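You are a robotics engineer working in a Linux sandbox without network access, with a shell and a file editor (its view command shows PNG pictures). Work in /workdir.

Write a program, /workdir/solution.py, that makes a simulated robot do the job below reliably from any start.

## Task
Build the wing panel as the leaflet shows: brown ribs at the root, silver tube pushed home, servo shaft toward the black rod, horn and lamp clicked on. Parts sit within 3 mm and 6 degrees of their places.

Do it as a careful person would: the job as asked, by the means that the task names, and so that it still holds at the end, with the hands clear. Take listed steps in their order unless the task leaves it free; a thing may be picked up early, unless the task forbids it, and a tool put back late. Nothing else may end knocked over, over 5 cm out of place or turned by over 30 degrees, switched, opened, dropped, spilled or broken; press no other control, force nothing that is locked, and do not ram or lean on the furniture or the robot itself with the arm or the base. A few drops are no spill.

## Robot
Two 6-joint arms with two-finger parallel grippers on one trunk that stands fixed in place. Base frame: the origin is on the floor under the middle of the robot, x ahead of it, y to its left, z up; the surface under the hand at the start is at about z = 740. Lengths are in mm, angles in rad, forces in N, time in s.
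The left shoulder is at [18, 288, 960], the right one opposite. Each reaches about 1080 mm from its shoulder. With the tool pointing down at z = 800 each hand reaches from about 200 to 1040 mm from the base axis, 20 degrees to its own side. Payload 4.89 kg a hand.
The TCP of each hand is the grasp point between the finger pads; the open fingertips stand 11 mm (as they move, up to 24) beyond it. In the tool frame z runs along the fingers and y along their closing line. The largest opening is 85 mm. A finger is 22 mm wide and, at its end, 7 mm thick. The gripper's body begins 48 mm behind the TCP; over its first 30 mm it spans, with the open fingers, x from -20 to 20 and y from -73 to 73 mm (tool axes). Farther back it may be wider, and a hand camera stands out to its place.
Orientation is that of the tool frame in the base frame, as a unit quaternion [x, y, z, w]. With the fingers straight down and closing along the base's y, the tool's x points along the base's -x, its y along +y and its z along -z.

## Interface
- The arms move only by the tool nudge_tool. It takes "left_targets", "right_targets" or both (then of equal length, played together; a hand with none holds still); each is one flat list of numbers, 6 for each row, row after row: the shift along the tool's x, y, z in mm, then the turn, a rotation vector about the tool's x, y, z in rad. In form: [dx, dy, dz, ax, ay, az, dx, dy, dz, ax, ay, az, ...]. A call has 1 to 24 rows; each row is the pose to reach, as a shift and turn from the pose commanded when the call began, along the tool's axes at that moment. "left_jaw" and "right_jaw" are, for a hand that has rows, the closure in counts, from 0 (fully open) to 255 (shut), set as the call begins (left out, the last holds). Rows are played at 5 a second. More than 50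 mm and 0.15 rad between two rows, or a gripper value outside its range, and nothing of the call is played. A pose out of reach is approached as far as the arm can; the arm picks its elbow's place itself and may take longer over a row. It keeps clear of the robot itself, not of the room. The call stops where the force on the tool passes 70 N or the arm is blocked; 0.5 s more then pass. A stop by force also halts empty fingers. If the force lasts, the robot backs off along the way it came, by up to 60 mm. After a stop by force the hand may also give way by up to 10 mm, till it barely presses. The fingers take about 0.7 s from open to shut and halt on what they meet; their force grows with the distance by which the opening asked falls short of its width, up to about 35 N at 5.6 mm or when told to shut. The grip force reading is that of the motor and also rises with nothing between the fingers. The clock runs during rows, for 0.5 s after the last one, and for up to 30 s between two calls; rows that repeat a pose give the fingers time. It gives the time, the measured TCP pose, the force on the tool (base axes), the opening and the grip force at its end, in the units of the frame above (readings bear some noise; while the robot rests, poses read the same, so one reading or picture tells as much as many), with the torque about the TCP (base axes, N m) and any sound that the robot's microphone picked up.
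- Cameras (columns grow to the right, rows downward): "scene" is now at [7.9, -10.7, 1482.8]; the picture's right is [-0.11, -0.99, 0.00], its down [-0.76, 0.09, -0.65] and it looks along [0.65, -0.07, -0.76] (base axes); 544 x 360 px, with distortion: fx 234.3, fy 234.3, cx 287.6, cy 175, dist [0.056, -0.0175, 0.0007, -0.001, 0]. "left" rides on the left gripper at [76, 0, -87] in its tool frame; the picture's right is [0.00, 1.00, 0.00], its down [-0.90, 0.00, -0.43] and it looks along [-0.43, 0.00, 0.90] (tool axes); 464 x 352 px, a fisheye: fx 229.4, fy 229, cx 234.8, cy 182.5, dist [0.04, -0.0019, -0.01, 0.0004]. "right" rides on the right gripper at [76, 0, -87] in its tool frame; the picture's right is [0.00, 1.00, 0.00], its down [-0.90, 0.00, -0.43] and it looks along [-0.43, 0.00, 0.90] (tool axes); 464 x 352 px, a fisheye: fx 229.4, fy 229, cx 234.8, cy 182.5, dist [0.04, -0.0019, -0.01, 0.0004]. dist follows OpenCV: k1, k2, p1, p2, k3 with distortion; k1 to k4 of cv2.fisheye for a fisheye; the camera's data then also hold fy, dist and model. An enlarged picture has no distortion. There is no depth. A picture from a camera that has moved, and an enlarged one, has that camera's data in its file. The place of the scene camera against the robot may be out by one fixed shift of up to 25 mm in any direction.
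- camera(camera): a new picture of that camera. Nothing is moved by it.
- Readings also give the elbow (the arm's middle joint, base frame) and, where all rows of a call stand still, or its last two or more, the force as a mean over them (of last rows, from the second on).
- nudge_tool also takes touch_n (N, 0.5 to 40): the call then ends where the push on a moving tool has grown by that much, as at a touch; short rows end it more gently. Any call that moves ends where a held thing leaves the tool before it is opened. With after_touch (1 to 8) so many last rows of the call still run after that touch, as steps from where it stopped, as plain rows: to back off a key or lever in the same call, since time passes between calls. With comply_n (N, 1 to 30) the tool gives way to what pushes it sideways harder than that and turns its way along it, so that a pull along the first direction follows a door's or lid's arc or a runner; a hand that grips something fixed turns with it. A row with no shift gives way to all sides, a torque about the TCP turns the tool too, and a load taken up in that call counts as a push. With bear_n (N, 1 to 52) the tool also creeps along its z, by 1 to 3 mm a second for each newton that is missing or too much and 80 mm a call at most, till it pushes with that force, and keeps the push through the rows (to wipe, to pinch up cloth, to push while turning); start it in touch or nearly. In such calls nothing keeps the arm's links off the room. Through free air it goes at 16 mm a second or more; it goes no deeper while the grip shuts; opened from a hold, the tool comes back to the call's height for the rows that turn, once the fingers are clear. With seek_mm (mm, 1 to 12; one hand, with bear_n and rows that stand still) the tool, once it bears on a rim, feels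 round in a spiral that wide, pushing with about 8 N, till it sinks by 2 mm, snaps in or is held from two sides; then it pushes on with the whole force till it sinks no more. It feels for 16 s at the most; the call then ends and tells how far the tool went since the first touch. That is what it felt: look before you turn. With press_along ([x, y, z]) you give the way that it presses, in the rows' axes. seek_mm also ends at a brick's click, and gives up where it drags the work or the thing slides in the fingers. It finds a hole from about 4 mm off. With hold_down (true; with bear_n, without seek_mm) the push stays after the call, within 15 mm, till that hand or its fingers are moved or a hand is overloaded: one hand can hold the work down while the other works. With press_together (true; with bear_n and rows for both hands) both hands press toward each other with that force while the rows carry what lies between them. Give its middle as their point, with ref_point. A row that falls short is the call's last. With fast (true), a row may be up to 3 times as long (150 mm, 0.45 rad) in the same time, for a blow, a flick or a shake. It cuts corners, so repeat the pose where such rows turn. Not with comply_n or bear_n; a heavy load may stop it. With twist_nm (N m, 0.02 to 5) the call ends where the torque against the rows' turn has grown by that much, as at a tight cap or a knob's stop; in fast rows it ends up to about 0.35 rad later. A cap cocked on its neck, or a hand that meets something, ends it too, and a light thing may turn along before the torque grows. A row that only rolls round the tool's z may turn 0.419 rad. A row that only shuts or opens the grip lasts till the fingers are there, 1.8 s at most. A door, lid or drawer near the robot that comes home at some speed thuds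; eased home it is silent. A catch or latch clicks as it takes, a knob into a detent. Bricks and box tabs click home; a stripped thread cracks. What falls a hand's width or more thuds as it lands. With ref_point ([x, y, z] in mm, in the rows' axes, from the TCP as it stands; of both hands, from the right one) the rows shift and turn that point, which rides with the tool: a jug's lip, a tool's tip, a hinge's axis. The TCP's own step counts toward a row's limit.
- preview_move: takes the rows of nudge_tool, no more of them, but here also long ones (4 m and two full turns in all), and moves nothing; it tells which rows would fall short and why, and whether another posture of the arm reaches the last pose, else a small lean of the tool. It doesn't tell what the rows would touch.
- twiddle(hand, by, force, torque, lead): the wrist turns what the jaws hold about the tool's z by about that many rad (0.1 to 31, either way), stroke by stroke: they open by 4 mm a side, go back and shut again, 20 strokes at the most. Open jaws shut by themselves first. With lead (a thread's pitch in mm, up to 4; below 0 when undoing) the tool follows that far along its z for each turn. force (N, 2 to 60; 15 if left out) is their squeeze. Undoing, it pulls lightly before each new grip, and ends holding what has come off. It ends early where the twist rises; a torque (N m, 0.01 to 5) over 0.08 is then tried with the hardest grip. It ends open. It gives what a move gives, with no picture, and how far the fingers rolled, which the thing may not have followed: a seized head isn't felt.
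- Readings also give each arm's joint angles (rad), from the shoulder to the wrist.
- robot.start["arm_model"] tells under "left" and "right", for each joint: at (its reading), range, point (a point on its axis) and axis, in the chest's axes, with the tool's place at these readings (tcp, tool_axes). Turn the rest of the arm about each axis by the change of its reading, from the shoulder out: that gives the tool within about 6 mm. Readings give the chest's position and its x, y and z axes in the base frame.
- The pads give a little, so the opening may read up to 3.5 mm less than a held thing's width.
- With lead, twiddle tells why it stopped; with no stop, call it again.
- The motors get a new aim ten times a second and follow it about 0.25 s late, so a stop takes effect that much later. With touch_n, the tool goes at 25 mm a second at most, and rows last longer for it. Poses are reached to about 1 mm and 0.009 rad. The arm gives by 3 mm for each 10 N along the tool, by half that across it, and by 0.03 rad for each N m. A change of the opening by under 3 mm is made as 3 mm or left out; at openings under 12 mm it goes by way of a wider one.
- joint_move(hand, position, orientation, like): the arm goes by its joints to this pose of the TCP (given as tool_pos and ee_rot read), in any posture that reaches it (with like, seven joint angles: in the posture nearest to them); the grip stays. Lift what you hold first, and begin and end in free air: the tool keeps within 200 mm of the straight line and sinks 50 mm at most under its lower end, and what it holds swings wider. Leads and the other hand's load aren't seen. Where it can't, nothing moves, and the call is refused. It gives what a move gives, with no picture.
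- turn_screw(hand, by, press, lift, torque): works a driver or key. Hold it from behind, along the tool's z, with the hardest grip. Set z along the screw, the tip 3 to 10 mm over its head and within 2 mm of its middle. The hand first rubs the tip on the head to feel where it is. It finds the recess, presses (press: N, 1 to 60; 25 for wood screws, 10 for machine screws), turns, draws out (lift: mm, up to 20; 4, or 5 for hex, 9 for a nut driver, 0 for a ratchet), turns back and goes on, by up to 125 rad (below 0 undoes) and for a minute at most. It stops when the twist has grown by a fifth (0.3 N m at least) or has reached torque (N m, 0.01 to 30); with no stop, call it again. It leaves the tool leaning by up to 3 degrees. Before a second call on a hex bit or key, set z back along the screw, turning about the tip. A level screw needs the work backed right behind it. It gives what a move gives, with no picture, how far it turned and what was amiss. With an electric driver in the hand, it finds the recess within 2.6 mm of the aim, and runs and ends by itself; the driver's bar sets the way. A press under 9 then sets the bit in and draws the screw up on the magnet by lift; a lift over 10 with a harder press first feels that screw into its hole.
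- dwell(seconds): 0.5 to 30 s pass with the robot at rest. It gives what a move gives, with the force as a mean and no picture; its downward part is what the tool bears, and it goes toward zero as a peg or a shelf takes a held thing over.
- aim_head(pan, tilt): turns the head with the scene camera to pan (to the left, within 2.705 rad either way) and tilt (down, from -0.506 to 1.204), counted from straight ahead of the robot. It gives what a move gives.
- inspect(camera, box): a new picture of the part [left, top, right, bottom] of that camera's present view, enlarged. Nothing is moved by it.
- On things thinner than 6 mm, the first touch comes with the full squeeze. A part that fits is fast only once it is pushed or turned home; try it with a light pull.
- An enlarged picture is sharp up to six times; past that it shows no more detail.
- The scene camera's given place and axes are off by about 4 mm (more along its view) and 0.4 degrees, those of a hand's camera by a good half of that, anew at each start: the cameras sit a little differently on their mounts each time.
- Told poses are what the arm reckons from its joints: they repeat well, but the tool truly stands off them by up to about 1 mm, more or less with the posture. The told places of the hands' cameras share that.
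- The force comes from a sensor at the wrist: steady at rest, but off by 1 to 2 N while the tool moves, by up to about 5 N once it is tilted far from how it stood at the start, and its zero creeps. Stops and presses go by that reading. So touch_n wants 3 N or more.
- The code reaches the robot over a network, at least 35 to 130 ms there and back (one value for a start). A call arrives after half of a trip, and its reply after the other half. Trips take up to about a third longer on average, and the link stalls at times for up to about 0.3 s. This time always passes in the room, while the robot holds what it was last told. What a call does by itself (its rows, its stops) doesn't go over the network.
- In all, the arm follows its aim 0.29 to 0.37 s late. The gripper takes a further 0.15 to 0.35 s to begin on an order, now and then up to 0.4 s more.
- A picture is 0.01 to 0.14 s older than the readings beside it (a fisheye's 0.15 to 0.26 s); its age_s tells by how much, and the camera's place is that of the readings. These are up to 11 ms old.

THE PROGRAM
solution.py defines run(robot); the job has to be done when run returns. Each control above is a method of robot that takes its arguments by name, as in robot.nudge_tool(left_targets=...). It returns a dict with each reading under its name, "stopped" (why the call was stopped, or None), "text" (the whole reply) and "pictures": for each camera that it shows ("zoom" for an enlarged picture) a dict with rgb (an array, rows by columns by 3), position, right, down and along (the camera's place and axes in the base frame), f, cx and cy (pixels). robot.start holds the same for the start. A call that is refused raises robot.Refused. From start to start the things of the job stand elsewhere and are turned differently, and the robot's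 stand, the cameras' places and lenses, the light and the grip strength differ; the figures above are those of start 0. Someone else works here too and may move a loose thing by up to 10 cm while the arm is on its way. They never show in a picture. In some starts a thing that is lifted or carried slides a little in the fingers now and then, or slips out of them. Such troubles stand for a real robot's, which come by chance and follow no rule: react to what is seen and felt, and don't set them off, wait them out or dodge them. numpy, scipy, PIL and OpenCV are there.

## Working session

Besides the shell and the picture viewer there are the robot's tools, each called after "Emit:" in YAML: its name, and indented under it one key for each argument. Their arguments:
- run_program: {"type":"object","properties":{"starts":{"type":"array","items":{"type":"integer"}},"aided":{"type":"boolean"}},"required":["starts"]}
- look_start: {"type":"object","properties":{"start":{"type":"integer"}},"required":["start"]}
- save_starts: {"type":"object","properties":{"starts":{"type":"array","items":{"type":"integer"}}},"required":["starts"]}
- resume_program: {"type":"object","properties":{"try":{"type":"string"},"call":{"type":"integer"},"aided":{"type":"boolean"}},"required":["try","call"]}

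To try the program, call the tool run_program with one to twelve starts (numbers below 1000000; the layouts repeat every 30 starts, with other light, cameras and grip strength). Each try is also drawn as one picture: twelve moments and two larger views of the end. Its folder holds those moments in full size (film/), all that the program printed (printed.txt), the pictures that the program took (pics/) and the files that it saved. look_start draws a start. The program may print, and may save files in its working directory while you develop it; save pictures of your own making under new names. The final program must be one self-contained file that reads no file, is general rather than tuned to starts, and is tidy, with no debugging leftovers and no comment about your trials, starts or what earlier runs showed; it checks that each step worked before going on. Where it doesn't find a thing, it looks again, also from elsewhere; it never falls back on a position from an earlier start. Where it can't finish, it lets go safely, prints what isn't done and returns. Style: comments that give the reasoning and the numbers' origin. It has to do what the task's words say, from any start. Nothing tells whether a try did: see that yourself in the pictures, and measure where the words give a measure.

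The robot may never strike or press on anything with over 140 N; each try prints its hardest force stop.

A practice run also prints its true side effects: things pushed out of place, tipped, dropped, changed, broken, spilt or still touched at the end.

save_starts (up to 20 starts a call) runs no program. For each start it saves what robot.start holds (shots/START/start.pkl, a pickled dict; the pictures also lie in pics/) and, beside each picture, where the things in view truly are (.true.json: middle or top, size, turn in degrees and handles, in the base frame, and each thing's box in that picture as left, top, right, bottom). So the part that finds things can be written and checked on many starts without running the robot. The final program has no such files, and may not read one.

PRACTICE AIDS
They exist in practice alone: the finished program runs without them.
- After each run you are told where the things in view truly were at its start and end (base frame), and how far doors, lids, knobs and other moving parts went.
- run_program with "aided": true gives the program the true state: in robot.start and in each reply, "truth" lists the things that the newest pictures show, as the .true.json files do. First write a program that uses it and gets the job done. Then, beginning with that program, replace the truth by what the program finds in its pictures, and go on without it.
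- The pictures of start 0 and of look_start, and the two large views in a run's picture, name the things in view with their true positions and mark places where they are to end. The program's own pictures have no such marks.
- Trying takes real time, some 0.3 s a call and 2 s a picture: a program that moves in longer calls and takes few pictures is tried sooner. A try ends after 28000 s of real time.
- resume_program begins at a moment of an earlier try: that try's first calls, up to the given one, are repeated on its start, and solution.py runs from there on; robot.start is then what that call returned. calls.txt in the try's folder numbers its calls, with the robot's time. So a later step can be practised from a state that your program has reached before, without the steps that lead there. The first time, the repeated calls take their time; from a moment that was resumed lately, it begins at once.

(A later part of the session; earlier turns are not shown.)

```bash
cd /workdir && grep -n -i "tube" dev/src/20_models.py dev/src/50_job.py dev/src/55_plan.py; grep -h -A14 "== silver tube" runs/05*/log.txt 2>/dev/null | grep -E "==|grasp|held|feel|placed" | head -80; ls runs | tail -40
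```

```text
dev/src/20_models.py:90:# The tube's flanks mirror what lies under it, so only its upper part stands out.
dev/src/20_models.py:92:TUBE = Shape([dowel(((2.5, -92.5), (4, -89.2), (4, 89.2), (2.5, 92.5)), 4)], look=GLEAM)
dev/src/20_models.py:301:# The tube is taken by the end that stays outside the wing: best with the tool leaning back so far that the hand's
dev/src/20_models.py:303:SILVER_TUBE = Kind('silver tube', TUBE, 'silver', TRAY_HEIGHT,
dev/src/20_models.py:304:                   grips(TUBE, ACROSS, at((82, 85), 4), (0.8,), (5,), True, camera_sides=(0,))
dev/src/20_models.py:305:                   + grips(TUBE, ACROSS, at((85, 88), 4), (0, 0.2), (5, 3), True, camera_sides=(0,), doubt=5)
dev/src/20_models.py:306:                   + grips(TUBE, ACROSS, at(ANYWHERE[:5], 4), (0, -0.6, 0.6), (5, 3)),
dev/src/50_job.py:208:        for kinds, tray in (((SPRUCE_SPAR,) * 3, SPAR_TRAY), ((EDGE_STRIP, CARBON_ROD, SILVER_TUBE), LONG_TRAY)):
== silver tube call 452 t 591.6
   grasp left [85.  0.  4.] dir [-0.72  0.   -0.7 ] w 8.0 lean 0.8 roll -0.07 cost 4.3 call 460
   held [ 1.12  0.09  0.17 -0.    0.09  0.16] 0.6 jig [617.6  165.65 739.13] call 474
== silver tube call 451 t 550.1
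   grasp left [85.  0.  4.] dir [-0.72  0.   -0.7 ] w 8.0 lean 0.8 roll -0.05 cost 3.8 call 459
   held [ 1.44  0.09  0.54 -0.    0.23  0.06] 0.58 jig [667.24 164.79 739.1 ] call 473
== silver tube call 445 t 593.7
   grasp left [85.  0.  4.] dir [-0.72  0.   -0.7 ] w 8.0 lean 0.8 roll 2.89 cost 4.7 call 454
   held [ 0.12  0.17  0.21 -0.    0.08  0.19] 0.6 jig [667.54 264.54 739.11] call 466
== silver tube call 476 t 649.8
   grasp left [85.  0.  4.] dir [-0.72  0.   -0.7 ] w 8.0 lean 0.8 roll 2.51 cost 3.9 call 485
   held [ 2.64  0.11  2.53 -0.   -0.3   0.19] 0.59 jig [766.85 313.44 739.01] call 497
== silver tube call 480 t 621.4
   grasp left [85.  0.  4.] dir [-0.72  0.   -0.7 ] w 8.0 lean 0.8 roll -0.2 cost 3.7 call 488
   held [ 2.29  0.8  -0.42 -0.01 -0.21 -0.1 ] 0.58 jig [616.92 164.77 739.38] call 501
== silver tube call 461 t 625.6
   grasp left [85.  0.  4.] dir [-0.72  0.   -0.7 ] w 8.0 lean 0.8 roll 2.51 cost 3.9 call 470
   held [ 0.3  -0.29  0.36  0.01  0.15 -0.17] 0.53 jig [768.6  315.92 738.93] call 482
== silver tube call 447 t 579.8
   grasp left [88.  0.  4.] dir [ 0.  0. -1.] w 8.0 lean 0.0 roll -0.03 cost 5.3 call 454
   held [ 0.94  0.3   0.77 -0.    0.37 -0.07] 0.65 jig [668.45 116.32 739.73] call 466
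044_start17
044_start18
044_start19
044_start8
044_start9
045_start11
045_start2
045_start5
045_start7
045_start8
045_start9
046_start2
047_start2
048_start7
049_start20
049_start21
049_start22
049_start23
049_start24
050_start21
050_start22
050_start24
051_start24
052_start21
053_start25
053_start26
053_start27
053_start28
053_start29
054_start25
054_start27
054_start55
055_start30
055_start31
055_start32
055_start33
055_start34
055_start85
056_start32
057_start32
```

```bash
cd /workdir && python dev/ends.py runs/055_start3{0,1,2,3,4} runs/055_start85; cat dev/ends.py
```

```text
import sys,glob,os
from PIL import Image, ImageDraw
runs=sys.argv[1:]
W=330
rows=[]
for r in runs:
    ps=sorted(glob.glob(r+'/pics/*_zoom.png'),key=lambda p:int(os.path.basename(p).split('_')[0]))
    rows.append((r,ps))
sel=[-1,-2,-3,-4]
M=Image.new('RGB',(W*len(sel),250*len(rows)))
d=ImageDraw.Draw(M)
for i,(r,ps) in enumerate(rows):
    for j,k in enumerate(sel):
        im=Image.open(ps[k]).convert('RGB'); im.thumbnail((W,250)); M.paste(im,(j*W,i*250)); d.text((j*W+3,i*250+3),r[-7:]+' '+os.path.basename(ps[k]),fill='yellow')
M.save('/tmp/m.png')
```

View /tmp/m.png

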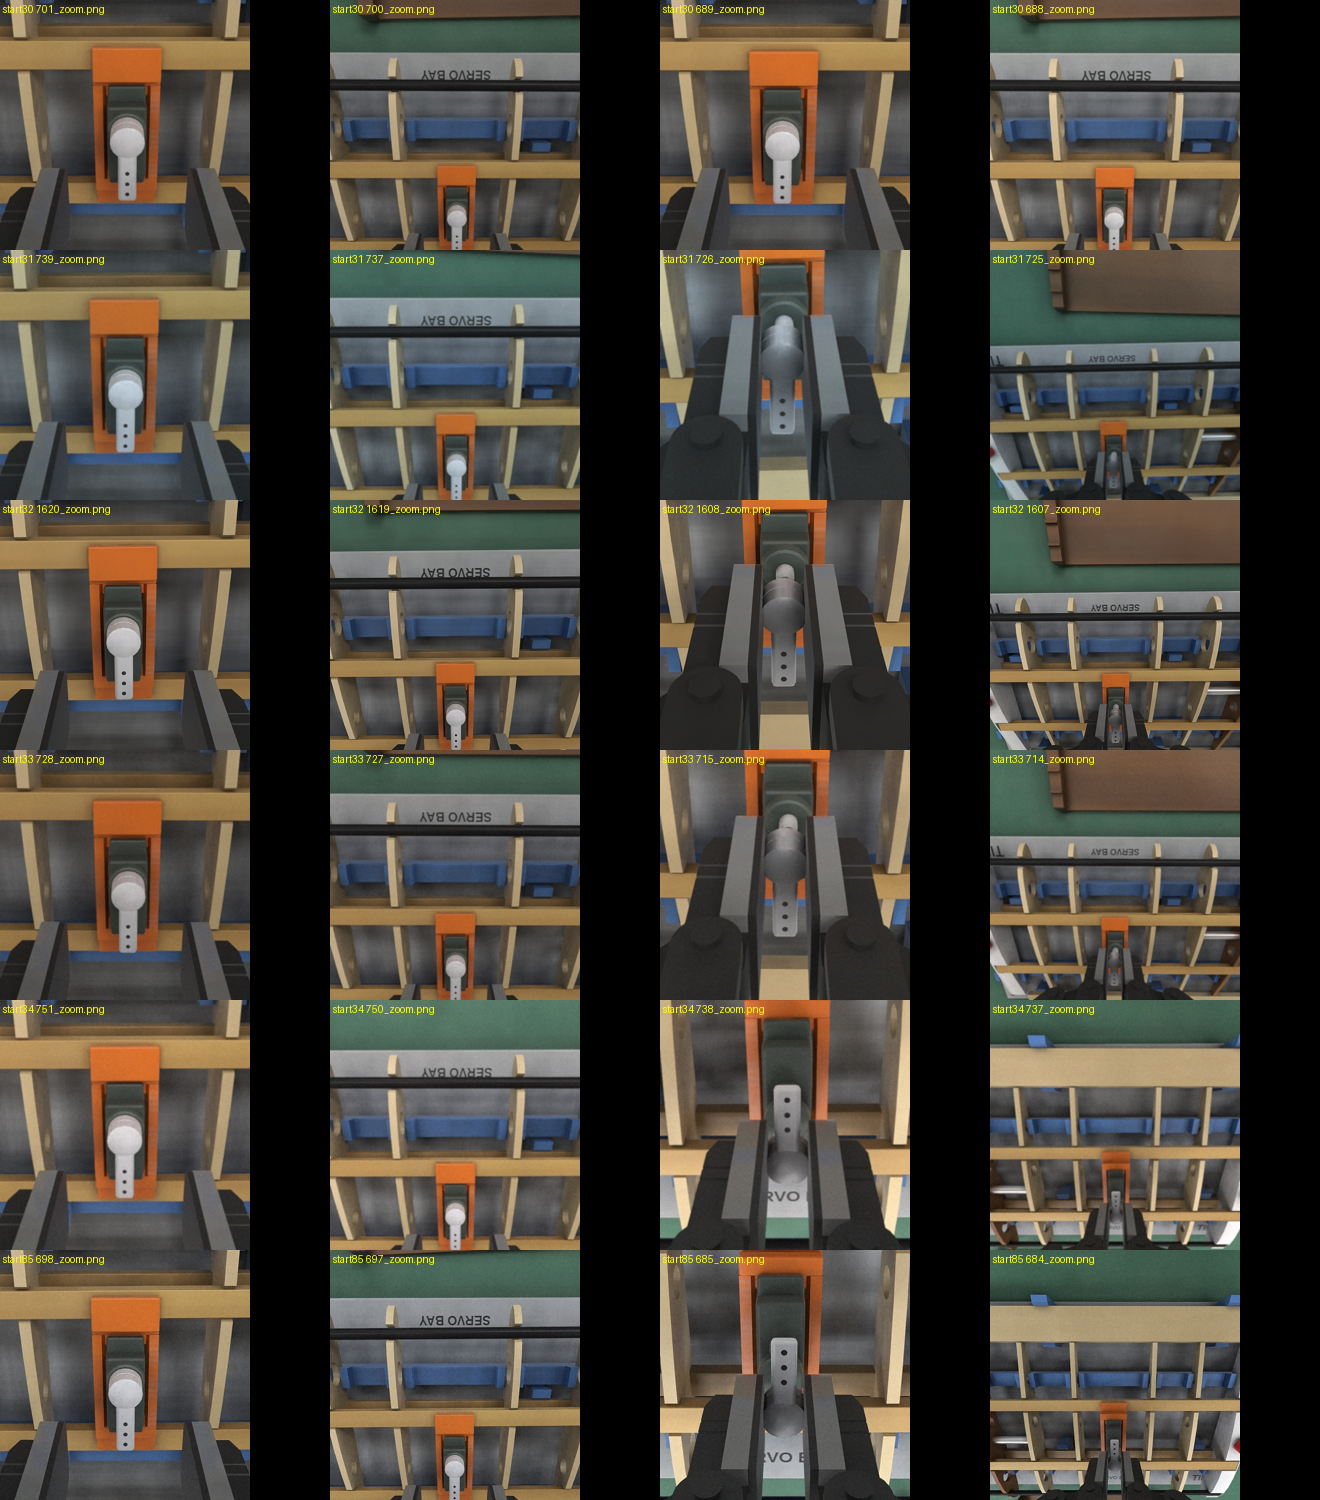

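```bash
cd /workdir && for f in runs/*/log.txt; do awk -v f=$f '/== silver tube/{p=1} /== review|== servo mount/{p=0} p&&/grasp|held|feel|placed/{print f": "$0}' $f; done | grep -A3 "lean 0.[0-3] " | cut -c1-190 | tail -120; sed -n 85,95p dev/src/20_models.py; sed -n 296,310p dev/src/20_models.py
```

```text
runs/022_start12/log.txt:    grasp left [0. 0. 4.] dir [ 0.  0. -1.] w 8.0 lean 0.0 roll 0.01 cost 0.5 call 530
runs/022_start12/log.txt:    grasp left [60.  0.  4.] dir [ 0.  0. -1.] w 8.0 lean 0.07 roll -1.52 cost 6.0 call 577
runs/022_start17/log.txt:    grasp left [85.  0.  4.] dir [-0.72  0.   -0.7 ] w 8.0 lean 0.8 roll 2.42 cost 4.2 call 453
runs/022_start17/log.txt:    held [ 0.1  -0.2   0.01  0.   -0.04 -0.05] 0.6 jig [718.06 315.46 738.82] call 464
--
runs/022_start5/log.txt:    grasp left [0. 0. 4.] dir [ 0.  0. -1.] w 8.0 lean 0.0 roll -0.11 cost 0.5 call 445
runs/022_start5/log.txt:    grasp left [30.  0.  4.] dir [ 0.  0. -1.] w 8.0 lean 0.07 roll -1.12 cost 5.3 call 481
runs/022_start8/log.txt:    grasp left [0. 0. 4.] dir [ 0.  0. -1.] w 8.0 lean 0.0 roll -0.07 cost 0.5 call 416
runs/023_start12/log.txt:    grasp left [88.  0.  4.] dir [ 0.  0. -1.] w 8.0 lean 0.0 roll 0.01 cost 5.4 call 477
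runs/023_start12/log.txt:    held [-0.96 -1.12  1.44  0.01 -0.55  0.33] 0.61 jig [769.72 265.39 738.5 ] call 489
runs/023_start12/log.txt:    held [-0.13 -0.05  0.2   0.01  0.11 -0.23] 0.66 jig [769.72 265.39 738.5 ] call 493
runs/023_start12/log.txt:    feel [0. 0.] [-0.08  0.41  0.8  -0.08  0.19 -0.02] [-0.4, 0.8, 0.5] None
--
runs/023_start5/log.txt:    grasp left [88.  0.  4.] dir [ 0.  0. -1.] w 8.0 lean 0.0 roll -0.1 cost 5.4 call 399
runs/023_start5/log.txt:    held [-1.03  0.27  0.86  0.    0.44 -0.09] 0.62 jig [668.33 264.32 738.54] call 411
runs/023_start5/log.txt:    held [-0.01  0.17  0.27  0.    0.1  -0.17] 0.68 jig [668.33 264.32 738.54] call 415
runs/023_start5/log.txt:    feel [0. 1.] [ 0.23  0.88 -0.52  0.19  0.12  0.04] [0.4, 0.1, -0.7] None
--
runs/025_start2/log.txt:    grasp left [88.  0.  4.] dir [ 0.  0. -1.] w 8.0 lean 0.0 roll -0.03 cost 5.4 call 653
runs/025_start2/log.txt:    grasp left [88.  0.  4.] dir [ 0.  0. -1.] w 8.0 lean 0.01 roll -0.02 cost 5.5 call 681
runs/025_start2/log.txt:    held [ 1.53  0.11 -0.18 -0.   -0.12  0.04] 0.65 jig [667.74 116.23 738.99] call 693
runs/025_start2/log.txt:    held [-0.15 -0.36 -0.09  0.   -0.07  0.19] 0.66 jig [667.74 116.23 738.99] call 697
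--
runs/025_start7/log.txt:    grasp left [88.  0.  4.] dir [ 0.  0. -1.] w 8.0 lean 0.0 roll -0.09 cost 5.4 call 3746
runs/025_start7/log.txt:    grasp left [85.  0.  4.] dir [ 0.  0. -1.] w 8.0 lean 0.01 roll 0.13 cost 5.0 call 3782
runs/025_start7/log.txt:    grasp left [88.  0.  4.] dir [-0.2   0.   -0.98] w 8.0 lean 0.21 roll 0.12 cost 6.1 call 3792
runs/025_start7/log.txt:    grasp left [85.  0.  4.] dir [ 0.  0. -1.] w 8.0 lean 0.01 roll 0.13 cost 7.0 call 3802
--
runs/041_start18/log.txt:    grasp left [88.  0.  4.] dir [ 0.  0. -1.] w 8.0 lean 0.0 roll -0.05 cost 5.4 call 533
runs/041_start18/log.txt:    grasp left [88.  0.  4.] dir [ 0.  0. -1.] w 8.0 lean 0.01 roll -0.05 cost 5.4 call 566
runs/041_start18/log.txt:    held [ 0.11  0.42 -0.08 -0.   -0.03 -0.08] 0.73 jig [617.86 165.23 739.88] call 578
runs/041_start18/log.txt:    held [ 0.72 -0.4  -0.16 -0.   -0.05  0.24] 0.66 jig [617.86 165.23 739.88] call 582
--
runs/042_start0/log.txt:    grasp left [88.  0.  4.] dir [ 0.  0. -1.] w 8.0 lean 0.0 roll -0.09 cost 5.4 call 447
runs/042_start0/log.txt:    held [-1.   -1.02  1.38  0.    0.05  0.25] 0.69 jig [719.29 115.08 739.25] call 459
runs/042_start0/log.txt:    held [-0.55  0.06  0.03  0.    0.02 -0.15] 0.7 jig [719.29 115.08 739.25] call 463
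runs/042_start0/log.txt:    feel [ 0. -1.] [-0.37  0.08  0.49 -0.21 -0.23  0.07] [-0.1, -0.4, 0.1] None
--
runs/042_start2/log.txt:    grasp left [88.  0.  4.] dir [ 0.  0. -1.] w 8.0 lean 0.0 roll -0.03 cost 5.4 call 417
runs/042_start2/log.txt:    held [ 0.65 -0.38  0.15 -0.    0.04  0.26] 0.67 jig [667.76 115.97 739.76] call 429
runs/042_start2/log.txt:    held [-0.26  0.07  0.1  -0.    0.02  0.03] 0.67 jig [667.76 115.97 739.76] call 433
runs/042_start2/log.txt:    feel [-1.  0.] [ 0.22  0.99 -0.27 -0.13 -0.05  0.1 ] [0.0, 0.2, -0.1] None
--
runs/042_start5/log.txt:    grasp left [88.  0.  4.] dir [ 0.  0. -1.] w 8.0 lean 0.0 roll -0.09 cost 5.4 call 418
runs/042_start5/log.txt:    held [-1.37 -0.21  0.52  0.    0.23  0.06] 0.62 jig [668.34 264.09 738.88] call 430
runs/042_start5/log.txt:    held [ 0.15  0.08  0.07  0.    0.01 -0.17] 0.7 jig [668.34 264.09 738.88] call 434
runs/042_start5/log.txt:    feel [1. 0.] [-0.19 -1.6   0.01  0.01  0.19  0.04] [-0.9, 0.7, -0.6] None
--
runs/042_start7/log.txt:    grasp left [88.  0.  4.] dir [ 0.  0. -1.] w 8.0 lean 0.0 roll -0.07 cost 5.5 call 421
runs/042_start7/log.txt:    held [-0.61 -1.08 -0.44  0.01 -0.21  0.37] 0.65 jig [668.63 165.19 739.81] call 433
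runs/042_start7/log.txt:    held [-0.33 -0.09 -0.03  0.    0.02  0.03] 0.69 jig [668.63 165.19 739.81] call 437
runs/042_start7/log.txt:    feel [0. 0.] [ 0.38  0.52 -0.19 -0.02  0.1  -0.11] [-0.8, 0.1, -0.3] None
--
runs/044_start12/log.txt:    grasp left [88.  0.  4.] dir [ 0.  0. -1.] w 8.0 lean 0.0 roll 0.01 cost 5.4 call 482
runs/044_start12/log.txt:    held [ 0.2  -1.3   0.27  0.    0.12  0.38] 0.62 jig [768.99 265.95 739.29] call 494
runs/044_start12/log.txt:    held [-0.04 -0.08 -0.06  0.   -0.07 -0.14] 0.66 jig [768.99 265.95 739.29] call 498
runs/044_start12/log.txt:    feel [ 0. -1.] [ 0.55  0.18  0.18  0.13  0.   -0.03] [-0.2, 0.8, 0.4] None
--
runs/045_start5/log.txt:    grasp left [88.  0.  4.] dir [ 0.  0. -1.] w 8.0 lean 0.0 roll -0.1 cost 5.4 call 526
runs/045_start5/log.txt:    held [-0.02 -0.26  0.02  0.   -0.01  0.03] 0.68 jig [667.51 264.45 738.35] call 538
runs/045_start5/log.txt:    held [-0.41  0.44  0.13 -0.    0.06 -0.11] 0.7 jig [667.51 264.45 738.35] call 542
runs/045_start5/log.txt:    feel [0. 0.] [ 0.18 -0.07 -0.89 -0.01 -0.03 -0.04] [0.4, -0.2, -0.4] None
--
runs/045_start7/log.txt:    grasp left [88.  0.  4.] dir [ 0.  0. -1.] w 8.0 lean 0.0 roll -0.07 cost 5.4 call 602
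runs/045_start7/log.txt:    held [-0.33 -1.35 -0.42  0.   -0.22  0.48] 0.64 jig [668.55 164.63 738.75] call 614
runs/045_start7/log.txt:    held [-0.61  0.07  0.02  0.    0.   -0.13] 0.65 jig [668.55 164.63 738.75] call 618
runs/045_start7/log.txt:    feel [0. 0.] [-0.18  0.19 -0.03  0.21 -0.15 -0.18] [-0.7, 0.6, -0.4] None
--
runs/045_start8/log.txt:    grasp left [88.  0.  4.] dir [ 0.  0. -1.] w 8.0 lean 0.0 roll -0.06 cost 5.4 call 848
runs/045_start8/log.txt:    held [-0.08 -0.61  0.26  0.    0.08  0.23] 0.68 jig [668.06 265.39 738.57] call 860
runs/045_start8/log.txt:    held [-0.19  0.12  0.14 -0.    0.03 -0.1 ] 0.67 jig [668.06 265.39 738.57] call 864
runs/045_start8/log.txt:    feel [0. 0.] [-0.16  0.17  0.46  0.04  0.03  0.18] [1.4, 0.5, -0.5] None
--
runs/056_start32/log.txt:    grasp left [88.  0.  4.] dir [ 0.  0. -1.] w 8.0 lean 0.0 roll -0.03 cost 5.3 call 454
runs/056_start32/log.txt:    held [ 0.94  0.3   0.77 -0.    0.37 -0.07] 0.65 jig [668.45 116.32 739.73] call 466
runs/056_start32/log.txt:    held [-0.06 -0.14  0.5   0.    0.26  0.04] 0.65 jig [668.45 116.32 739.73] call 470
runs/056_start32/log.txt:    feel [0. 0.] [-0.1  -0.12 -0.04 -0.16 -0.16  0.1 ] [0.7, 0.4, -1.7] None
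RIB = Shape(foil_solids((-2, 2)), 1.3)
TIP = Shape(tip_solids())
WEDGE = twist([0, 0, 2.07, -0.086, 0, 0])   # the middle plane of the trailing edge when that lies on a face
STRIP = Shape([carry(WEDGE, prism_x(((-12.5, -3.15), (12.5, -1), (12.5, 1), (-12.5, 3.15)), (-168, 168)))])
ROD = Shape([dowel(((3, -175), (3, 175)), 3)], 3.0)
# The tube's flanks mirror what lies under it, so only its upper part stands out.
GLEAM = Shape([dowel(((1.8, -92.5), (3, -89.2), (3, 89.2), (1.8, 92.5)), 5)])
TUBE = Shape([dowel(((2.5, -92.5), (4, -89.2), (4, 89.2), (2.5, 92.5)), 4)], look=GLEAM)
MOUNT = Shape(mount_solids(), 1.5)
SERVO = Shape([box((-14, 14), (-6.65, 6.65), (0, 25.6)), box((-19.4, 19.4), (-6.65, 6.65), (18.6, 20.3)),
               lathe(((6.44, 25.6), (6.44, 29.6)), SHAFT), lathe(((2.6, 25.6), (2.6, 28.9)), 1.3, 0, 16),
                  (np.eye(4), WEDGE @ turn(y=math.pi) @ inv(WEDGE)))
CARBON_ROD = Kind('black rod', ROD, 'black', TRAY_HEIGHT,
                  grips(ROD, ACROSS, at(GAPS, 3), STEEP, (4, 2.2), True)
                  + grips(ROD, ACROSS, at(ANYWHERE, 3), (0, -0.6, 0.6), (4, 2.2)),
                  END_FOR_END, ((0, 0, 3), (1, 0, 0)))
# The tube is taken by the end that stays outside the wing: best with the tool leaning back so far that the hand's
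# camera sees the other end and the hole that it has to enter, else upright.
SILVER_TUBE = Kind('silver tube', TUBE, 'silver', TRAY_HEIGHT,
                   grips(TUBE, ACROSS, at((82, 85), 4), (0.8,), (5,), True, camera_sides=(0,))
                   + grips(TUBE, ACROSS, at((85, 88), 4), (0, 0.2), (5, 3), True, camera_sides=(0,), doubt=5)
                   + grips(TUBE, ACROSS, at(ANYWHERE[:5], 4), (0, -0.6, 0.6), (5, 3)),
                   END_FOR_END, (GLEAM.middle, (1, 0, 0)))
SERVO_MOUNT = Kind('servo mount', MOUNT, 'orange', 0.0,
                   grips(MOUNT, ACROSS, at((0, -8, 8), 9), STEEP, (6,), True) + small_grips(MOUNT, 7, 10))
# The servo is taken above the mount's rim.
```

```bash
cd /workdir && cat dev/src/40_robot.py
```

```text
# ------------------------------------------------------------------------------------------------- robot

# The opening that the empty gripper reads at each closure, as (mm, counts).
JAW_WIDTHS = ((0, 255), (8.8, 230), (15, 210), (25.2, 180), (38.8, 140), (58.4, 80), (85.2, 0))
ROW_SHIFT, ROW_TURN, ROWS = 45.0, 0.135, 24     # a little under the limits of a row, and the rows of a call


class Trouble(Exception):
    """A step didn't work out."""


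class Link:
    """The robot, with its latest readings."""

    def __init__(self, robot):
        self.robot, self.reply = robot, robot.start
        self.heard = ''

    def call(self, control, **arguments):
        try:
            reply = getattr(self.robot, control)(**arguments)
        except self.robot.Refused as refusal:
            raise Trouble(f'{control} was refused: {refusal}') from refusal
        self.reply = {**self.reply, **reply}
        self.heard += ' '.join(line for line in reply['text'].splitlines() if line.startswith('heard'))
        return reply


def camera_pose(data):
    pose = frame(*data['position'])
    pose[:3, :3] = Rotation.from_matrix(np.c_[data['right'], data['down'], data['along']]).as_matrix()
    return pose


class Camera:
    """A camera that gives enlarged pictures, posed in the jig's frame."""

    def __init__(self, link, name):
        self.link, self.name = link, name
        self.data = link.robot.start['pictures'][name]
        self.size = np.array(np.shape(self.data['rgb'])[1::-1])
        self.jig = frame(z=TABLE)       # the jig in the base frame, as it appears to this camera
        self.mount = np.eye(4)          # how the camera truly sits against its told pose
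        self.mat = MAT

    def raw_pixels(self, slopes):
        """Where rays with these slopes (x/z, y/z) lie in the distorted picture; the leading terms will do."""
        radius, k = norm(slopes, axis=1, keepdims=True) + 1e-9, self.data['dist']
        angle = np.arctan(radius) if self.data['model'] == 'fisheye' else np.minimum(radius, 1.4)
        bent = angle * (1 + k[0] * angle ** 2 + k[1] * angle ** 4)
        return (self.data['cx'], self.data['cy']) + self.data['f'] * slopes / radius * bent

    def enlarge(self, slopes, aspect):
        """An enlarged picture that takes in those rays, as far as the camera sees them."""
        at = self.raw_pixels(slopes).clip(0, self.size)
        shape = np.array([aspect, 1.0])
        # Past six times an enlarged picture shows no more, and a very wide one wastes its pixels on the corners.
        size = np.clip((np.ptp(at, axis=0) / shape).max(), self.size[0] / 6 / aspect + 1, 250) * shape
        corner = ((at.min(0) + at.max(0) - size) / 2).clip(0, self.size - size - 1)
        reply = self.link.call('inspect', camera=self.name, box=[int(v) for v in (*corner, *(corner + size))])
        return reply['pictures']['zoom']

    def picture(self, rgb, focal, centre, told):
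        mat = mat_colour(rgb)
        self.mat = self.mat if mat is None else mat
        picture = Picture(rgb, focal, centre, inv(self.jig) @ told @ self.mount, self.mat)
        picture.told = told
        return picture

    def slopes(self, points, told):
        seen = carry(inv(inv(self.jig) @ told @ self.mount), points)
        return seen[:, :2] / np.maximum(seen[:, 2:], 1.0)

    def shoot(self, points, told, aspect):
        zoom = self.enlarge(self.slopes(points, told), aspect)
        return self.picture(np.asarray(zoom['rgb']), zoom['f'], (zoom['cx'], zoom['cy']), camera_pose(zoom))


class Head(Camera):
    TILE = np.array([0.56, 0.36])   # slopes spanned by one tile of a panorama: about a pixel per mm on the table

    def __init__(self, link):
        super().__init__(link, 'scene')
        self.told = camera_pose(self.data)

    def aim(self, point):
        x, y, z = carry(self.jig, point) - self.told[:3, 3]
        self.link.call('aim_head', pan=math.atan2(y, x), tilt=math.atan2(-z, math.hypot(x, y)))
        self.told = camera_pose(self.link.call('camera', camera=self.name)['pictures'][self.name])

    def look(self, points):
        return self.shoot(points, self.told, self.size[0] / self.size[1])

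    def panorama(self, points):
        """One sharp picture of a wide area. Its tiles share eye and axes, so they join by scale and shift alone."""
        slopes = self.slopes(points, self.told)
        low, span = slopes.min(0), np.ptp(slopes, axis=0)
        counts = np.ceil(span / (0.94 * self.TILE)).astype(int)
        focal = self.size[0] / self.TILE[0]
        size = (span * focal).astype(int)
        total, weights = np.zeros((size[1], size[0], 3), np.float32), np.zeros((size[1], size[0], 1), np.float32)
        for cell in np.ndindex(*counts):
            middle = low + (np.array(cell) + 0.5) * span / counts
            zoom = self.enlarge(middle + 0.53 * span / counts * [(-1, -1), (-1, 1), (1, -1), (1, 1)],
                                self.size[0] / self.size[1])
            rgb, scale = np.asarray(zoom['rgb'], np.float32), focal / zoom['f']
            placing = np.c_[scale * np.eye(2), -low * focal - scale * np.array([zoom['cx'], zoom['cy']])]
            weight = cv2.warpAffine(np.pad(np.ones(np.array(rgb.shape[:2]) - 4), 2), placing, size)[..., None]
            total += weight * cv2.warpAffine(rgb, placing, size, flags=cv2.INTER_CUBIC)
            weights += weight
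        rgb = (total / np.maximum(weights, 1e-6)).clip(0, 255).astype(np.uint8)
        return self.picture(rgb, focal, -low * focal, camera_pose(zoom))


def swing_and_yaw(tool):
    """Splits the tool's orientation into its lean from upright (a level rotation vector) and its yaw."""
    swing = arc(-UP, tool[:3, 2])
    return swing, yaw_of(turn(*-swing) @ tool @ DOWN)


Posture = namedtuple('Posture', 'spare heading roll bend forearm')


class Arm(Camera):
    """An arm with its gripper and camera. Its poses are the TCP's, in the jig's frame."""

    def __init__(self, link, name):
        super().__init__(link, name)
        self.side = 1 if name == 'left' else -1
        self.camera_in_tool = inv(self.told) @ camera_pose(self.data)
        # The arm waits high and to its own side, out of the head's view and the other arm's way.
        self.parking = frame(480, 620 * self.side, 1080, 0.3 * self.side) @ DOWN
        self.aim = self.told    # the commanded pose, from which rows count; in the base frame
        self.held = None        # the thing in the fingers
        self.grip = None        # how they hold it

    def reading(self, name):
        return self.link.reply[f'{self.name}_{name}']

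    @property
    def told(self):
        pose = frame(*self.reading('tool_pos'))
        pose[:3, :3] = Rotation.from_quat(self.reading('ee_rot')).as_matrix()
        return pose

    @property
    def tool(self):
        return inv(self.jig) @ self.told

    @property
    def width(self):
        return self.reading('width')

    @property
    def body(self):
        """The gripper as something that blocks a view."""
        return gripper(round(max(self.width, 0)), False), self.tool, 0.8

    @property
    def load(self):
        """The pose of the held thing."""
        return self.tool @ inv(self.grip.tool)

    def posture(self, tool):
        """The arm at that pose: mm of reach to spare, the heading of its plane, the last joint's angle, the sine
        of the one before, and the place of the forearm's end.

        From the arm's model: the shoulder's axes cross at (60, 420, 960), the wrist is 242 mm behind the TCP and
        133 mm beside the arm's plane, a 100 mm link leads to it, and the two long links span 817 mm."""
        pose = self.jig @ tool
        across, _, along = pose[:3, :3].T
        shoulder = np.array([60, 420 * self.side, 960])
        wrist = pose[:3, 3] - 242 * along - shoulder
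        heading = math.atan2(wrist[1], wrist[0]) + self.side * math.asin(133 / max(norm(wrist[:2]), 133))
        ahead = np.array([math.cos(heading), math.sin(heading), 0])
        link = UP * (along @ ahead) - ahead * along[2]
        end = wrist - 100 * unit(link)
        roll = math.atan2(-link @ pose[:3, 1], -link @ across)
        return Posture(817 - math.hypot(end @ ahead, end[2]), heading, roll, norm(link),
                       carry(inv(self.jig), shoulder + end))

    def reaches(self, tool):
        """The last joint ends at 3.05 rad. With 600 mm to spare the forearm folds onto the upper arm, and close
        in front of the chest it meets the trunk or the other arm. A wrist that is nearly straight may flip over."""
        posture = self.posture(tool)
        x, y, _ = carry(self.jig, posture.forearm)
        return (6 < posture.spare < 600 and abs(posture.roll) < 2.95 and posture.bend > 0.27
                and (x > 260 or y * self.side > 200))

    def strain(self, tool):
        """A cost, from 0 to about 1, for poses near the ends of the arm's range."""
        posture = self.posture(tool)
        return 0.1 * abs(posture.roll) + 5 * max(0, abs(posture.roll) - 2.75) + max(0, 1 - posture.spare / 30)

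    def pulled_in(self, tool):
        """The pose, shifted toward the shoulder as far as the reach calls for."""
        while self.posture(tool).spare < 8:
            heading = self.posture(tool).heading
            tool = frame(-5 * math.cos(heading), -5 * math.sin(heading)) @ tool
        return tool

    def path(self, start, goal, step=ROW_SHIFT):
        """Poses a row apart on the straight way, turning the way round that the last joint allows."""
        ends = []
        for pose in (start, goal):
            swing, yaw = swing_and_yaw(pose)
            _, heading, roll, *_ = self.posture(pose)
            ends.append(np.r_[pose[:3, 3], swing, heading + roll + wrap(yaw - heading - roll)])
        change = ends[1] - ends[0]
        count = max(1, math.ceil(max(norm(change[:3]) / step, (norm(change[3:6]) + abs(change[6])) / ROW_TURN)))
        return [twist(v[:6]) @ frame(yaw=v[6]) @ DOWN for v in np.linspace(*ends, count + 1)[1:]]

    def play(self, poses, opening=None, **options):
        """One call of rows. Rows count from the commanded pose, so that is kept track of through stops."""
        start, end = self.aim, self.jig @ poses[-1]
        options[f'{self.name}_targets'] = [float(v) for pose in poses for v in untwist(inv(start) @ self.jig @ pose)]
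        if opening is not None:
            options[f'{self.name}_jaw'] = int(np.interp(opening, *zip(*JAW_WIDTHS)))
        reply = self.link.call('nudge_tool', **options)
        if not reply['stopped'] and 'bear_n' not in options and 'out of reach' not in reply['text']:
            self.aim = end
        elif "on the row's line" in reply['text']:
            way = unit((end - start)[:3, 3])
            self.aim = frame(*way * (way @ (self.told - end)[:3, 3])) @ end
        else:
            self.aim = self.told
        return reply

    def resync(self):
        """Commands the present pose outright, in free air.

        After a stop the commanded pose is known only as finely as the readings, and a long way magnifies that.
        With it known, the arm is off by no more than half of its steps, which are 1 mm and 0.01 rad."""
        self.aim = self.told
        self.link.call('joint_move', hand=self.name, position=self.aim[:3, 3].tolist(),
                       orientation=Rotation.from_matrix(self.aim[:3, :3]).as_quat().tolist(),
                       like=self.reading('joint angles'))

    def follow(self, poses, opening=None, **options):
        """Plays the poses and comes to rest at the last; tells whether something stopped the arm on the way."""
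        poses = poses + poses[-1:]
        for first in range(0, len(poses), ROWS - 2):
            reply = self.play(poses[first:first + ROWS - 2], opening, **options)
            if self.held and ('left the tool' in (reply['stopped'] or '') or self.width < 1.5):
                part, self.held = self.held, None
                log('   DROP at', untwist(self.load) * DEG, 'width', self.width, 'call', self.link.robot.n)  #DEV
                part.lose(self.load)
                raise Trouble(f'the {part.kind.name} slipped out of the fingers')
            if reply['stopped'] or 'out of reach' in reply['text']:
                break
        return bool(reply['stopped'])

    def move(self, goal, opening=None):
        """Goes through free air to the goal."""
        if self.follow(self.path(inv(self.jig) @ self.aim, goal), opening):
            raise Trouble(f'the {self.name} arm was stopped: {self.link.reply["stopped"]}')
        if norm(untwist(inv(goal) @ self.tool) * (1, 1, 1, 100, 100, 100)) > 12:
            raise Trouble(f'the {self.name} arm fell short')

    def feel(self, goal, force, step):
        """Goes to the goal by steps of that length, unless it meets that force first; tells whether it did.

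        The force reads up to 2 N off on the move, so a touch takes 3 to 5 N. A stop acts 0.3 s late, which is
        one and a half steps: the finer the work, the shorter they are."""
        return self.follow(self.path(inv(self.jig) @ self.aim, goal, step), touch_n=force)

    def back_off(self, distance):
        self.move(self.pulled_in(self.tool @ frame(z=-distance)))

    def park(self):
        """Goes up clear of the work and then to the place for waiting."""
        goal = inv(self.jig) @ self.parking
        if norm((self.tool - goal)[:3, 3]) > 30:
            self.move(self.pulled_in(raised(self.tool, max(0, 130 - self.tool[2, 3]))))
            self.move(goal)

    def set_fingers(self, opening):
        """The fingers begin late, so a second call waits for them."""
        self.play([self.tool], opening)
        self.play([self.tool])

    def look(self, points):
        picture = self.shoot(points, self.told @ self.camera_in_tool, 1.0)
        picture.blockers.append(self.body)
        return picture
```

```bash
cd /workdir && cat dev/src/50_job.py; head -40 solution.py
```

```text
# ------------------------------------------------------------------------------------------------- bench

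WORK_AREA = ((-290, 320), (-800, 480))      # where the kit may lie, round the jig


def around(shape, pose, margin):
    """The corners of a box round the posed shape, to aim a camera at."""
    return carry(pose, box(*zip(shape.low - margin, shape.high + margin)))


@dataclass(eq=False)
class Thing:
    shape: Shape
    pose: np.ndarray = None     # None while nobody knows where it is
    kind: Kind = None           # None for what is not a part of the wing
    placed: bool = False
    trace: np.ndarray = None    # where it was last, before it went missing
    berth: np.ndarray = None    # where it was last picked up; it may fall back just there
    snags: int = 0              # how often there was no way to take it
    unsure: bool = False        # whether it may have rolled or fallen over since its pose was seen

    def near(self, other, distance):
        return self.shape.gap(other.shape, inv(self.pose) @ other.pose, distance) < distance

    def lose(self, trace):
        self.pose, self.trace, self.unsure = None, trace, False


def clearance(shape, pose, things, enough):
    """The least room, up to enough, between a posed shape and the things."""
    for thing in things:
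        enough = thing.shape.gap(shape, inv(thing.pose) @ pose, enough)
    return enough


class Bench:
    """The robot's knowledge of what lies where on the table."""

    def __init__(self, robot):
        self.link = Link(robot)
        self.head = Head(self.link)
        self.arms = self.left, self.right = Arm(self.link, 'left'), Arm(self.link, 'right')
        self.jig = Thing(JIG, np.eye(4))
        self.things = [self.jig]
        self.overview = None    # the latest panorama
        self.failed_grips = []  # places of the TCP at which taking a part went wrong

    def partner(self, arm):
        return self.left if arm is self.right else self.right

    def nearer_arms(self, y):
        """Both arms. The left one reaches the whole jig with ease, so it comes first unless y is to the right of it."""
        return self.arms if y > -330 else self.arms[::-1]

    def others(self, *but):
        return [thing for thing in self.things if thing.pose is not None and thing not in but]

    def loose(self, *but):
        return [thing for thing in self.others(*but) if thing.kind and not thing.placed]

    def holders(self):
        return [thing for thing in self.things if thing.shape in HOLDERS]

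    def blockers(self, *but):
        return [(thing.shape, thing.pose, 0.3) for thing in self.others(*but)]

    def matcher(self, thing, pictures):
        return Matcher(pictures, thing.shape, thing.kind.colour if thing.kind else 'brown', self.blockers(thing))

    def room(self, shape, pose, *but, enough=12.0):
        """The least room between a posed shape and the table or anything on it."""
        return clearance(shape, pose, self.others(*but), min(enough, shape.bottom(pose)))

    def find_jig(self):
        """Finds the jig with the head and makes it the frame of all places."""
        for arm in self.arms:
            arm.park()
        for y in (0, 350, -350):
            self.head.aim((700, y, 0))
            region = ((400, 1000), (y - 450, y + 450))
            wide = self.head.look(box(*region, (0,)))
            for guess in sightings(wide, COMBS, 'blue', region, most=2, swing=0.5):
                pose = self.fit_jig(self.head.look(around(JIG, guess, 30)), guess, 30)
                if pose is not None:
                    for camera in (self.head, *self.arms):
                        camera.jig = camera.jig @ pose
                    self.head.aim((-20, -160, 0))
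                    return
        raise Trouble('the jig was not found')

    @staticmethod
    def fit_jig(picture, guess, doubt):
        """The jig's pose in a picture that shows most of it, if it is within the doubt of the guess."""
        x, y, _ = carry(guess, COMBS.middle)
        region = ((x - doubt, x + doubt), (y - doubt, y + doubt))
        combs, whole = Matcher([picture], COMBS, 'blue'), Matcher([picture], JIG, 'blue')
        for pose in sightings(picture, COMBS, 'blue', region, frame(yaw=yaw_of(guess)), 1, 0.08):
            pose = combs.search(pose, (15, 15, 25, 0, 0, 0.03))
            pose = whole.refine(pose, (FREE, FREE, FREE, 0.002, 0.002, FREE), reaches=(4, 2, 1, 1))
            if combs.support(pose) > SEEN:
                return pose
        return None

    def calibrate(self, arm, y):
        """Finds how the camera sits on the gripper and where this arm reckons the jig to be, from views of the jig
        round that y; tells whether they showed enough of it.

        Turning and leaning the hand between the views tells the two apart."""
        self.partner(arm).park()
        arm.move(arm.pulled_in(frame(70, y, 250) @ DOWN), 20)
        pose = self.fit_jig(arm.look(around(JIG, np.eye(4), 40)), np.eye(4), 45)
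        if pose is None:
            return False
        arm.jig = arm.jig @ pose
        views = []
        for yaw, lean in ((-1.3, 0.1), (0, -0.35), (0, 0.3), (1.3, 0.1)):
            arm.move(arm.pulled_in(frame(20, y, 125, yaw) @ DOWN @ turn(y=lean) @ frame(x=-45)))
            picture = arm.look(box((-45, 125), (y - 85, y + 85), (BED,)))
            combs, whole = Matcher([picture], COMBS, 'blue'), Matcher([picture], JIG, 'blue')
            pose = combs.search(np.eye(4), (9, 9, 6, 0, 0, 0.012))
            pose = whole.refine(pose, (5, 5, 5, 0.01, 0.01, 0.01), reaches=(2, 1, 0.5, 0.5))
            if combs.support(pose) > SEEN:
                views.append((picture, Edges(picture, JIG, pose, most=60).points, pose))
        if len(views) < 3:
            return False

        def misfit(v):
            # Each error is divided by its likely size: the jig's place, the camera's on its mount, a model's edge.
            errors = [v / (20, 20, 20, 0.002, 0.002, 0.02, 3, 3, 3, 0.005, 0.005, 0.005)]
            for picture, points, pose in views:
                expected = picture.pose @ inv(twist(v[6:])) @ inv(picture.pose) @ twist(v[:6])
                error = (picture.pixels(points, expected) - picture.pixels(points, pose))
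                errors.append((error / picture.scale(points)[:, None]).ravel() / 0.3)
            return np.concatenate(errors)

        solution = least_squares(misfit, np.zeros(12), x_scale=[1, 1, 1, 0.003, 0.003, 0.003] * 2).x
        arm.jig, arm.mount = arm.jig @ twist(solution[:6]), twist(solution[6:])
        return True

    def panorama(self):
        """The whole work area as the head sees it with both arms out of the way."""
        for arm in self.arms:
            arm.park()
        self.overview = self.head.panorama(box(*WORK_AREA, (0,)))
        self.anchor(self.head, [self.overview])
        self.overview.keep_to_table()
        return self.overview

    def anchor(self, camera, pictures):
        """Takes the error of the camera's told pose out, by what the first picture shows of the jig."""
        middle = pictures[0].ground(np.array(pictures[0].rgb.shape[1::-1]) / 2, BED)[0].clip(JIG.low, JIG.high)
        matcher = Matcher(pictures[:1], JIG, 'blue', self.blockers(self.jig), frame(*middle))
        seen, pose = matcher.confirm(np.eye(4), (1, 1, 1, 1e-5, 1e-5, 0.004), (5, 5, 3, 0, 0, 0))
        if seen < 0.15:
            return
        camera.jig = camera.jig @ pose
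        for picture in pictures:
            picture.pose = inv(pose) @ picture.pose
            picture.blockers = [(shape, inv(pose) @ where, margin) for shape, where, margin in picture.blockers]
        if camera in self.arms and camera.held:
            camera.held.pose = camera.load

    def add(self, shape, pose, kind=None):
        self.things.append(Thing(shape, pose, kind))
        if pose is not None:
            self.overview.cover(shape, pose)
        return self.things[-1]

    def locate(self, picture, shape, colour, height):
        """The pose of a shape that is laid out at that height, anywhere in the picture; or None."""
        fits = [Matcher([picture], shape, colour, self.blockers()).recognise(guess, 0.03)
                for guess in sightings(picture, shape, colour, WORK_AREA, frame(z=height), 3)]
        fits = [(seen, pose) for seen, pose in fits if seen > 0.2 and self.room(shape, raised(pose, 1)) > -1]
        return max(fits, key=lambda fit: fit[0], default=(0, None))[1]

    def find_rack(self):
        """Finds the rack in the overview, or else from a hand high over the table. Its three darkest ribs are brown."""
        views = (self.view(self.nearer_arms(y)[0], frame(40, y, 240) @ DOWN, 85,
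                           box((-150, 250), (y - 200, y + 200), (0,)))
                 for y in range(WORK_AREA[1][0] + 150, WORK_AREA[1][1], 120))
        for picture in chain([self.overview], views):
            rack = self.locate(picture, FULL_RACK, 'wood', 0)
            if 'rack' in _FAULTS and picture is self.overview: rack = None  #DEV
            if rack is not None and picture.holds(picture.pixels(FULL_RACK.corners, rack)).all():
                self.add(RACK, rack)
                paleness = [Matcher([picture], RIB, 'balsa').support(rack @ slot) for slot in RACK_SLOTS]
                log('   rack', untwist(rack) * DEG, np.round(paleness, 2))  #DEV
                for slot, rank in zip(RACK_SLOTS, np.argsort(np.argsort(paleness))):
                    self.add(RIB, rack @ slot, BROWN_RIB if rank < 3 else BALSA_RIB)
                return
        raise Trouble('the rack of ribs was not found')

    def survey(self):
        """Finds the leaflet, the rack and every part, each in what the ones before leave unexplained.

        A part that doesn't show now is searched for when its turn comes."""
        picture = self.panorama()
        picture.cover(JIG, np.eye(4))
        for foot in sightings(picture, LEAFLET_FOOT, 'paper', ((140, 420), (-500, 200)), most=1, swing=0.6):
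            self.add(LEAFLET, Matcher([picture], LEAFLET, 'paper').search(foot, (25, 25, 0, 0, 0, 0.05)))
        self.find_rack()

        def add_part(kind):
            return self.add(kind.shape, self.locate(picture, kind.shape, kind.colour, kind.shelf), kind)

        for kinds, tray in (((SPRUCE_SPAR,) * 3, SPAR_TRAY), ((EDGE_STRIP, CARBON_ROD, SILVER_TUBE), LONG_TRAY)):
            parts = [add_part(kind) for kind in kinds]
            if all(part.pose is not None for part in parts):
                # The tray lies under the middle of its parts; the trailing edge shows which way round.
                x, y, _ = np.mean([part.pose[:3, 3] for part in parts], axis=0)
                self.add(tray, frame(x, y, 0, yaw_of(parts[0].pose)))
        for kind in (WING_TIP, SERVO_MOUNT, RED_LAMP, SERVO_HORN, AILERON_SERVO):
            add_part(kind)

    def centre_tray(self, part):
        """A part lies midway on its tray, so it tells where the tray's bars are, better than the survey did."""
        for tray in self.holders():
            x, y, z = (inv(tray.pose) @ part.pose)[:3, 3]
            if tray.shape is LONG_TRAY and abs(x) < 15 and abs(y) < 50 and abs(z - TRAY_HEIGHT) < 2:
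                tray.pose = tray.pose @ frame(x)

    def refit(self, thing, pictures, spread):
        """Follows a thing that a mishap may have shifted by up to the spread; a holder takes its load along."""
        load = [part for part in self.loose() if thing.shape in HOLDERS and thing.near(part, 2)]
        matcher = self.matcher(thing, pictures)
        _, pose = matcher.slide(thing.pose, spread)
        pose = matcher.rock(pose) if thing.shape is RIB else pose
        # The wider the search, the coarser its pictures and the better the best chance fit.
        if (matcher.support(pose) > max(0.25, matcher.support(thing.pose) + spread / 500)
                and thing.shape.apart(pose, thing.pose) > spread / 6):
            shift = pose @ inv(thing.pose)
            log('   refit', thing.kind and thing.kind.name, untwist(inv(thing.pose) @ pose) * DEG, round(matcher.support(thing.pose), 2), round(matcher.support(pose), 2)) if thing.shape.apart(pose, thing.pose) > 2.5 else 0  #DEV
            for moved in (thing, *load):
                moved.pose = shift @ moved.pose

    def spots(self, part):
        """Where to look for a missing part, in two rounds. First come the patches of its colour in the overview that
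        nothing explains, the nearer to its trace and to its size the sooner, and the trace; then the whole table."""
        trace = np.zeros(3) if part.trace is None else carry(part.trace, part.shape.middle) * (1, 1, 0)
        patches = cv2.morphologyEx((self.overview.evidence > 0.4).astype(np.uint8), cv2.MORPH_OPEN, np.ones((3, 3)))
        count, groups = cv2.connectedComponents(cv2.dilate(patches, np.ones((15, 15))))
        outline = norm(part.shape.skin[1], axis=1).sum() / 4
        found = []
        for group in range(1, count):
            pixels = np.argwhere((groups == group) & (patches > 0))[:, ::-1]
            spot = self.overview.ground(pixels.mean(0), 15)[0]
            share = len(pixels) / self.overview.scale(spot) ** 2 / outline
            if share > 0.08:
                found.append((abs(math.log(share)) + norm(spot - trace) / 150, spot))
        log('   spots', [(round(c, 1), s[:2].round()) for c, s in sorted(found, key=lambda patch: patch[0])[:6]])  #DEV
        sweep = product(*(np.linspace(low + 90, high - 90, round((high - low) / 200)) for low, high in WORK_AREA), (0,))
        return ([*(spot for _, spot in sorted(found, key=lambda patch: patch[0])[:3]), trace],
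                sorted(map(np.array, sweep), key=lambda spot: norm(spot - trace)))

    def view(self, arm, tool, opening, points):
        """A picture of the points from that pose of the hand, or from the nearest that is in reach and clear."""
        tool = arm.pulled_in(tool)
        while self.room(gripper(round(opening)), tool) < 8:
            tool = arm.pulled_in(raised(tool, 15))
        self.travel(arm, tool, opening)
        return arm.look(points)

    def examine(self, part, spot):
        """(support, pose) of a missing part near the spot, from the head's overview and two views of a hand."""
        colour, size = part.kind.colour, min(part.shape.radius, 110)
        arm = self.nearer_arms(spot[1])[0]
        pictures = [self.overview]
        for y in (-65, 65):
            # From here the spot lies midway between the fingers and the edge of the picture.
            pictures.append(self.view(arm, frame(spot[0] + 35, spot[1] + y, 95 + 0.8 * size) @ DOWN, 85,
                                      spot * (1, 1, 0) + box(*[(-size - 45, size + 45)] * 2, (0, 40))))
            if y < 0:
                self.anchor(arm, pictures[-1:])
            pictures[-1].keep_to_table()
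        # What a falling part hits is jolted; where its model then stands off it, it would be taken for the part.
        for other in self.holders() + self.loose():
            if norm(carry(other.pose, other.shape.middle) - spot) < size + 30:
                self.refit(other, pictures[1:], 8)
        for picture in pictures:
            picture.weigh(colour, self.blockers(part))
        hints = [part.berth] if part.berth is not None and norm(part.berth[:3, 3] - spot) < size + 30 else []
        seen, pose = self.matcher(part, pictures).discover(spot, part.kind.plain, hints)
        log('   discover', spot.round(), round(seen, 2), None if pose is None else (carry(pose, part.shape.middle), pose[:3, 0], pose[:3, 2]), 'call', self.link.robot.n)  #DEV
        show('discover', pictures, [(part.shape, np.eye(4) if pose is None else pose, self.blockers(part))], colour, spot, self.left.jig, part.kind, hints)  #DEV
        if part.shape is STRIP and seen > SEEN:
            pose = self.way_round(arm, part, pose)
        return seen, pose

    def way_round(self, arm, part, pose):
        """The trailing edge's pose with its thick side right, which shows only in a slanting view across it."""
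        middle = carry(pose, STRIP.middle)
        tools = [frame(*middle + 70 * UP, yaw_of(pose) + side * math.pi / 2) @ DOWN @ frame(x=55) for side in (1, -1)]
        pictures = [self.view(arm, tool, 85, middle + box(*[(-50, 50)] * 2, (0,))) for tool in tools
                    if arm.reaches(arm.pulled_in(tool))]
        matcher = self.matcher(part, pictures).about(frame(*STRIP.middle))
        pose = max((matcher.rock(pose @ WEDGE @ end @ inv(WEDGE)) for end in END_FOR_END), key=matcher.sharpness)
        log('   way round', round(matcher.sharpness(pose), 2), pose[:3, 0], pose[:3, 2], len(pictures))  #DEV
        show('round', pictures, [(STRIP, pose, self.blockers(part))])  #DEV
        lying = STRIP.settle(pose)
        return part.kind.plain(lying if STRIP.apart(pose, lying) < 2.5 else pose)

    def guesses(self, part):
        """Poses at which a missing part may be: a clear one at once, doubtful ones at the end of each round.

        Where the fingers have failed before, it may have been something else that was seen."""
        self.panorama()
        for holder in self.holders():
            self.refit(holder, [self.overview], 45)
        self.overview.weigh(part.kind.colour, self.blockers(part))
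        for spots in self.spots(part):
            doubtful = []
            for spot in spots:
                seen, pose = self.examine(part, spot)
                seen -= seen and 0.07 * self.failures(carry(pose, part.shape.middle), 25)
                if seen > 0.42:
                    yield pose
                elif seen > 0.25:
                    doubtful.append((seen, pose))
            yield from (pose for _, pose in sorted(doubtful, key=lambda fit: -fit[0]))

    def failures(self, point, radius):
        return sum(norm(point - failed) < radius for failed in self.failed_grips)

    def travel(self, arm, goal, opening=None, room=10.0):
        """Takes the hand, and what it holds, up, across and down to the goal, as low as keeps that room."""
        if not self.partner(arm).held:
            self.partner(arm).park()
        loads = [(gripper(round(max(arm.width, opening or 0))), np.eye(4))]
        loads += [(arm.held.shape, inv(arm.grip.tool))] if arm.held else []
        start = arm.tool

        def clear(legs):
            poses = [pose for a, b in zip(legs, legs[1:]) for pose in [a] + arm.path(a, b, 20)]
            return all(arm.posture(pose).spare > 0 and self.room(shape, pose @ offset, arm.held, enough=room) >= room
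                       for pose in poses for shape, offset in loads)

        for height, detour in product(range(80, 280, 15), (False, True)):
            ends = [arm.pulled_in(raised(pose, max(0, height - pose[2, 3]))) for pose in (start, goal)]
            # The detour keeps to the front of the table, where a long part can turn clear of the leaflet.
            legs = [ends[0], *(frame(min(0, -50 - pose[0, 3])) @ pose for pose in ends if detour), ends[1]]
            if clear(legs):
                break
        else:
            raise Trouble(f'there is no clear way for the {arm.name} arm')
        if norm(legs[0] - start) > 2:
            arm.move(legs[0])
        arm.resync()
        for before, pose in zip(legs, (*legs[1:], goal)):
            if norm(pose - before) > 0.01 or opening:
                arm.move(pose, opening)
"""Builds the wing panel on its jig, in the order of the leaflet.

Every thing is a small model made of convex solids, whose edges are fitted to the cameras' pictures.
Places are given in the jig's frame: the origin is on the table, under the crossing of the root rib and
the main spar; x runs to the trailing edge, y from tip to root, z up. Lengths are in mm, angles in rad.
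"""
import heapq
import math
from collections import namedtuple
from contextlib import suppress
from dataclasses import dataclass, replace
from functools import cached_property, lru_cache
from itertools import chain, combinations, islice, product

import cv2
import numpy as np
from numpy.linalg import inv, norm
from scipy import ndimage
from scipy.optimize import least_squares
from scipy.spatial import ConvexHull
from scipy.spatial.transform import Rotation

# ---------------------------------------------------------------------------------------------- geometry

UP = np.array([0.0, 0.0, 1.0])


def twist(v):
    """The pose (or poses) given by a shift and a rotation vector, six numbers each."""
    v = np.asarray(v, float)
    pose = np.zeros(v.shape[:-1] + (4, 4))
    pose[..., :3, :3] = Rotation.from_rotvec(v[..., 3:]).as_matrix()
    pose[..., :3, 3] = v[..., :3]
    pose[..., 3, 3] = 1
    return pose


def untwist(pose):
    return np.r_[pose[:3, 3], Rotation.from_matrix(pose[:3, :3]).as_rotvec()]
```

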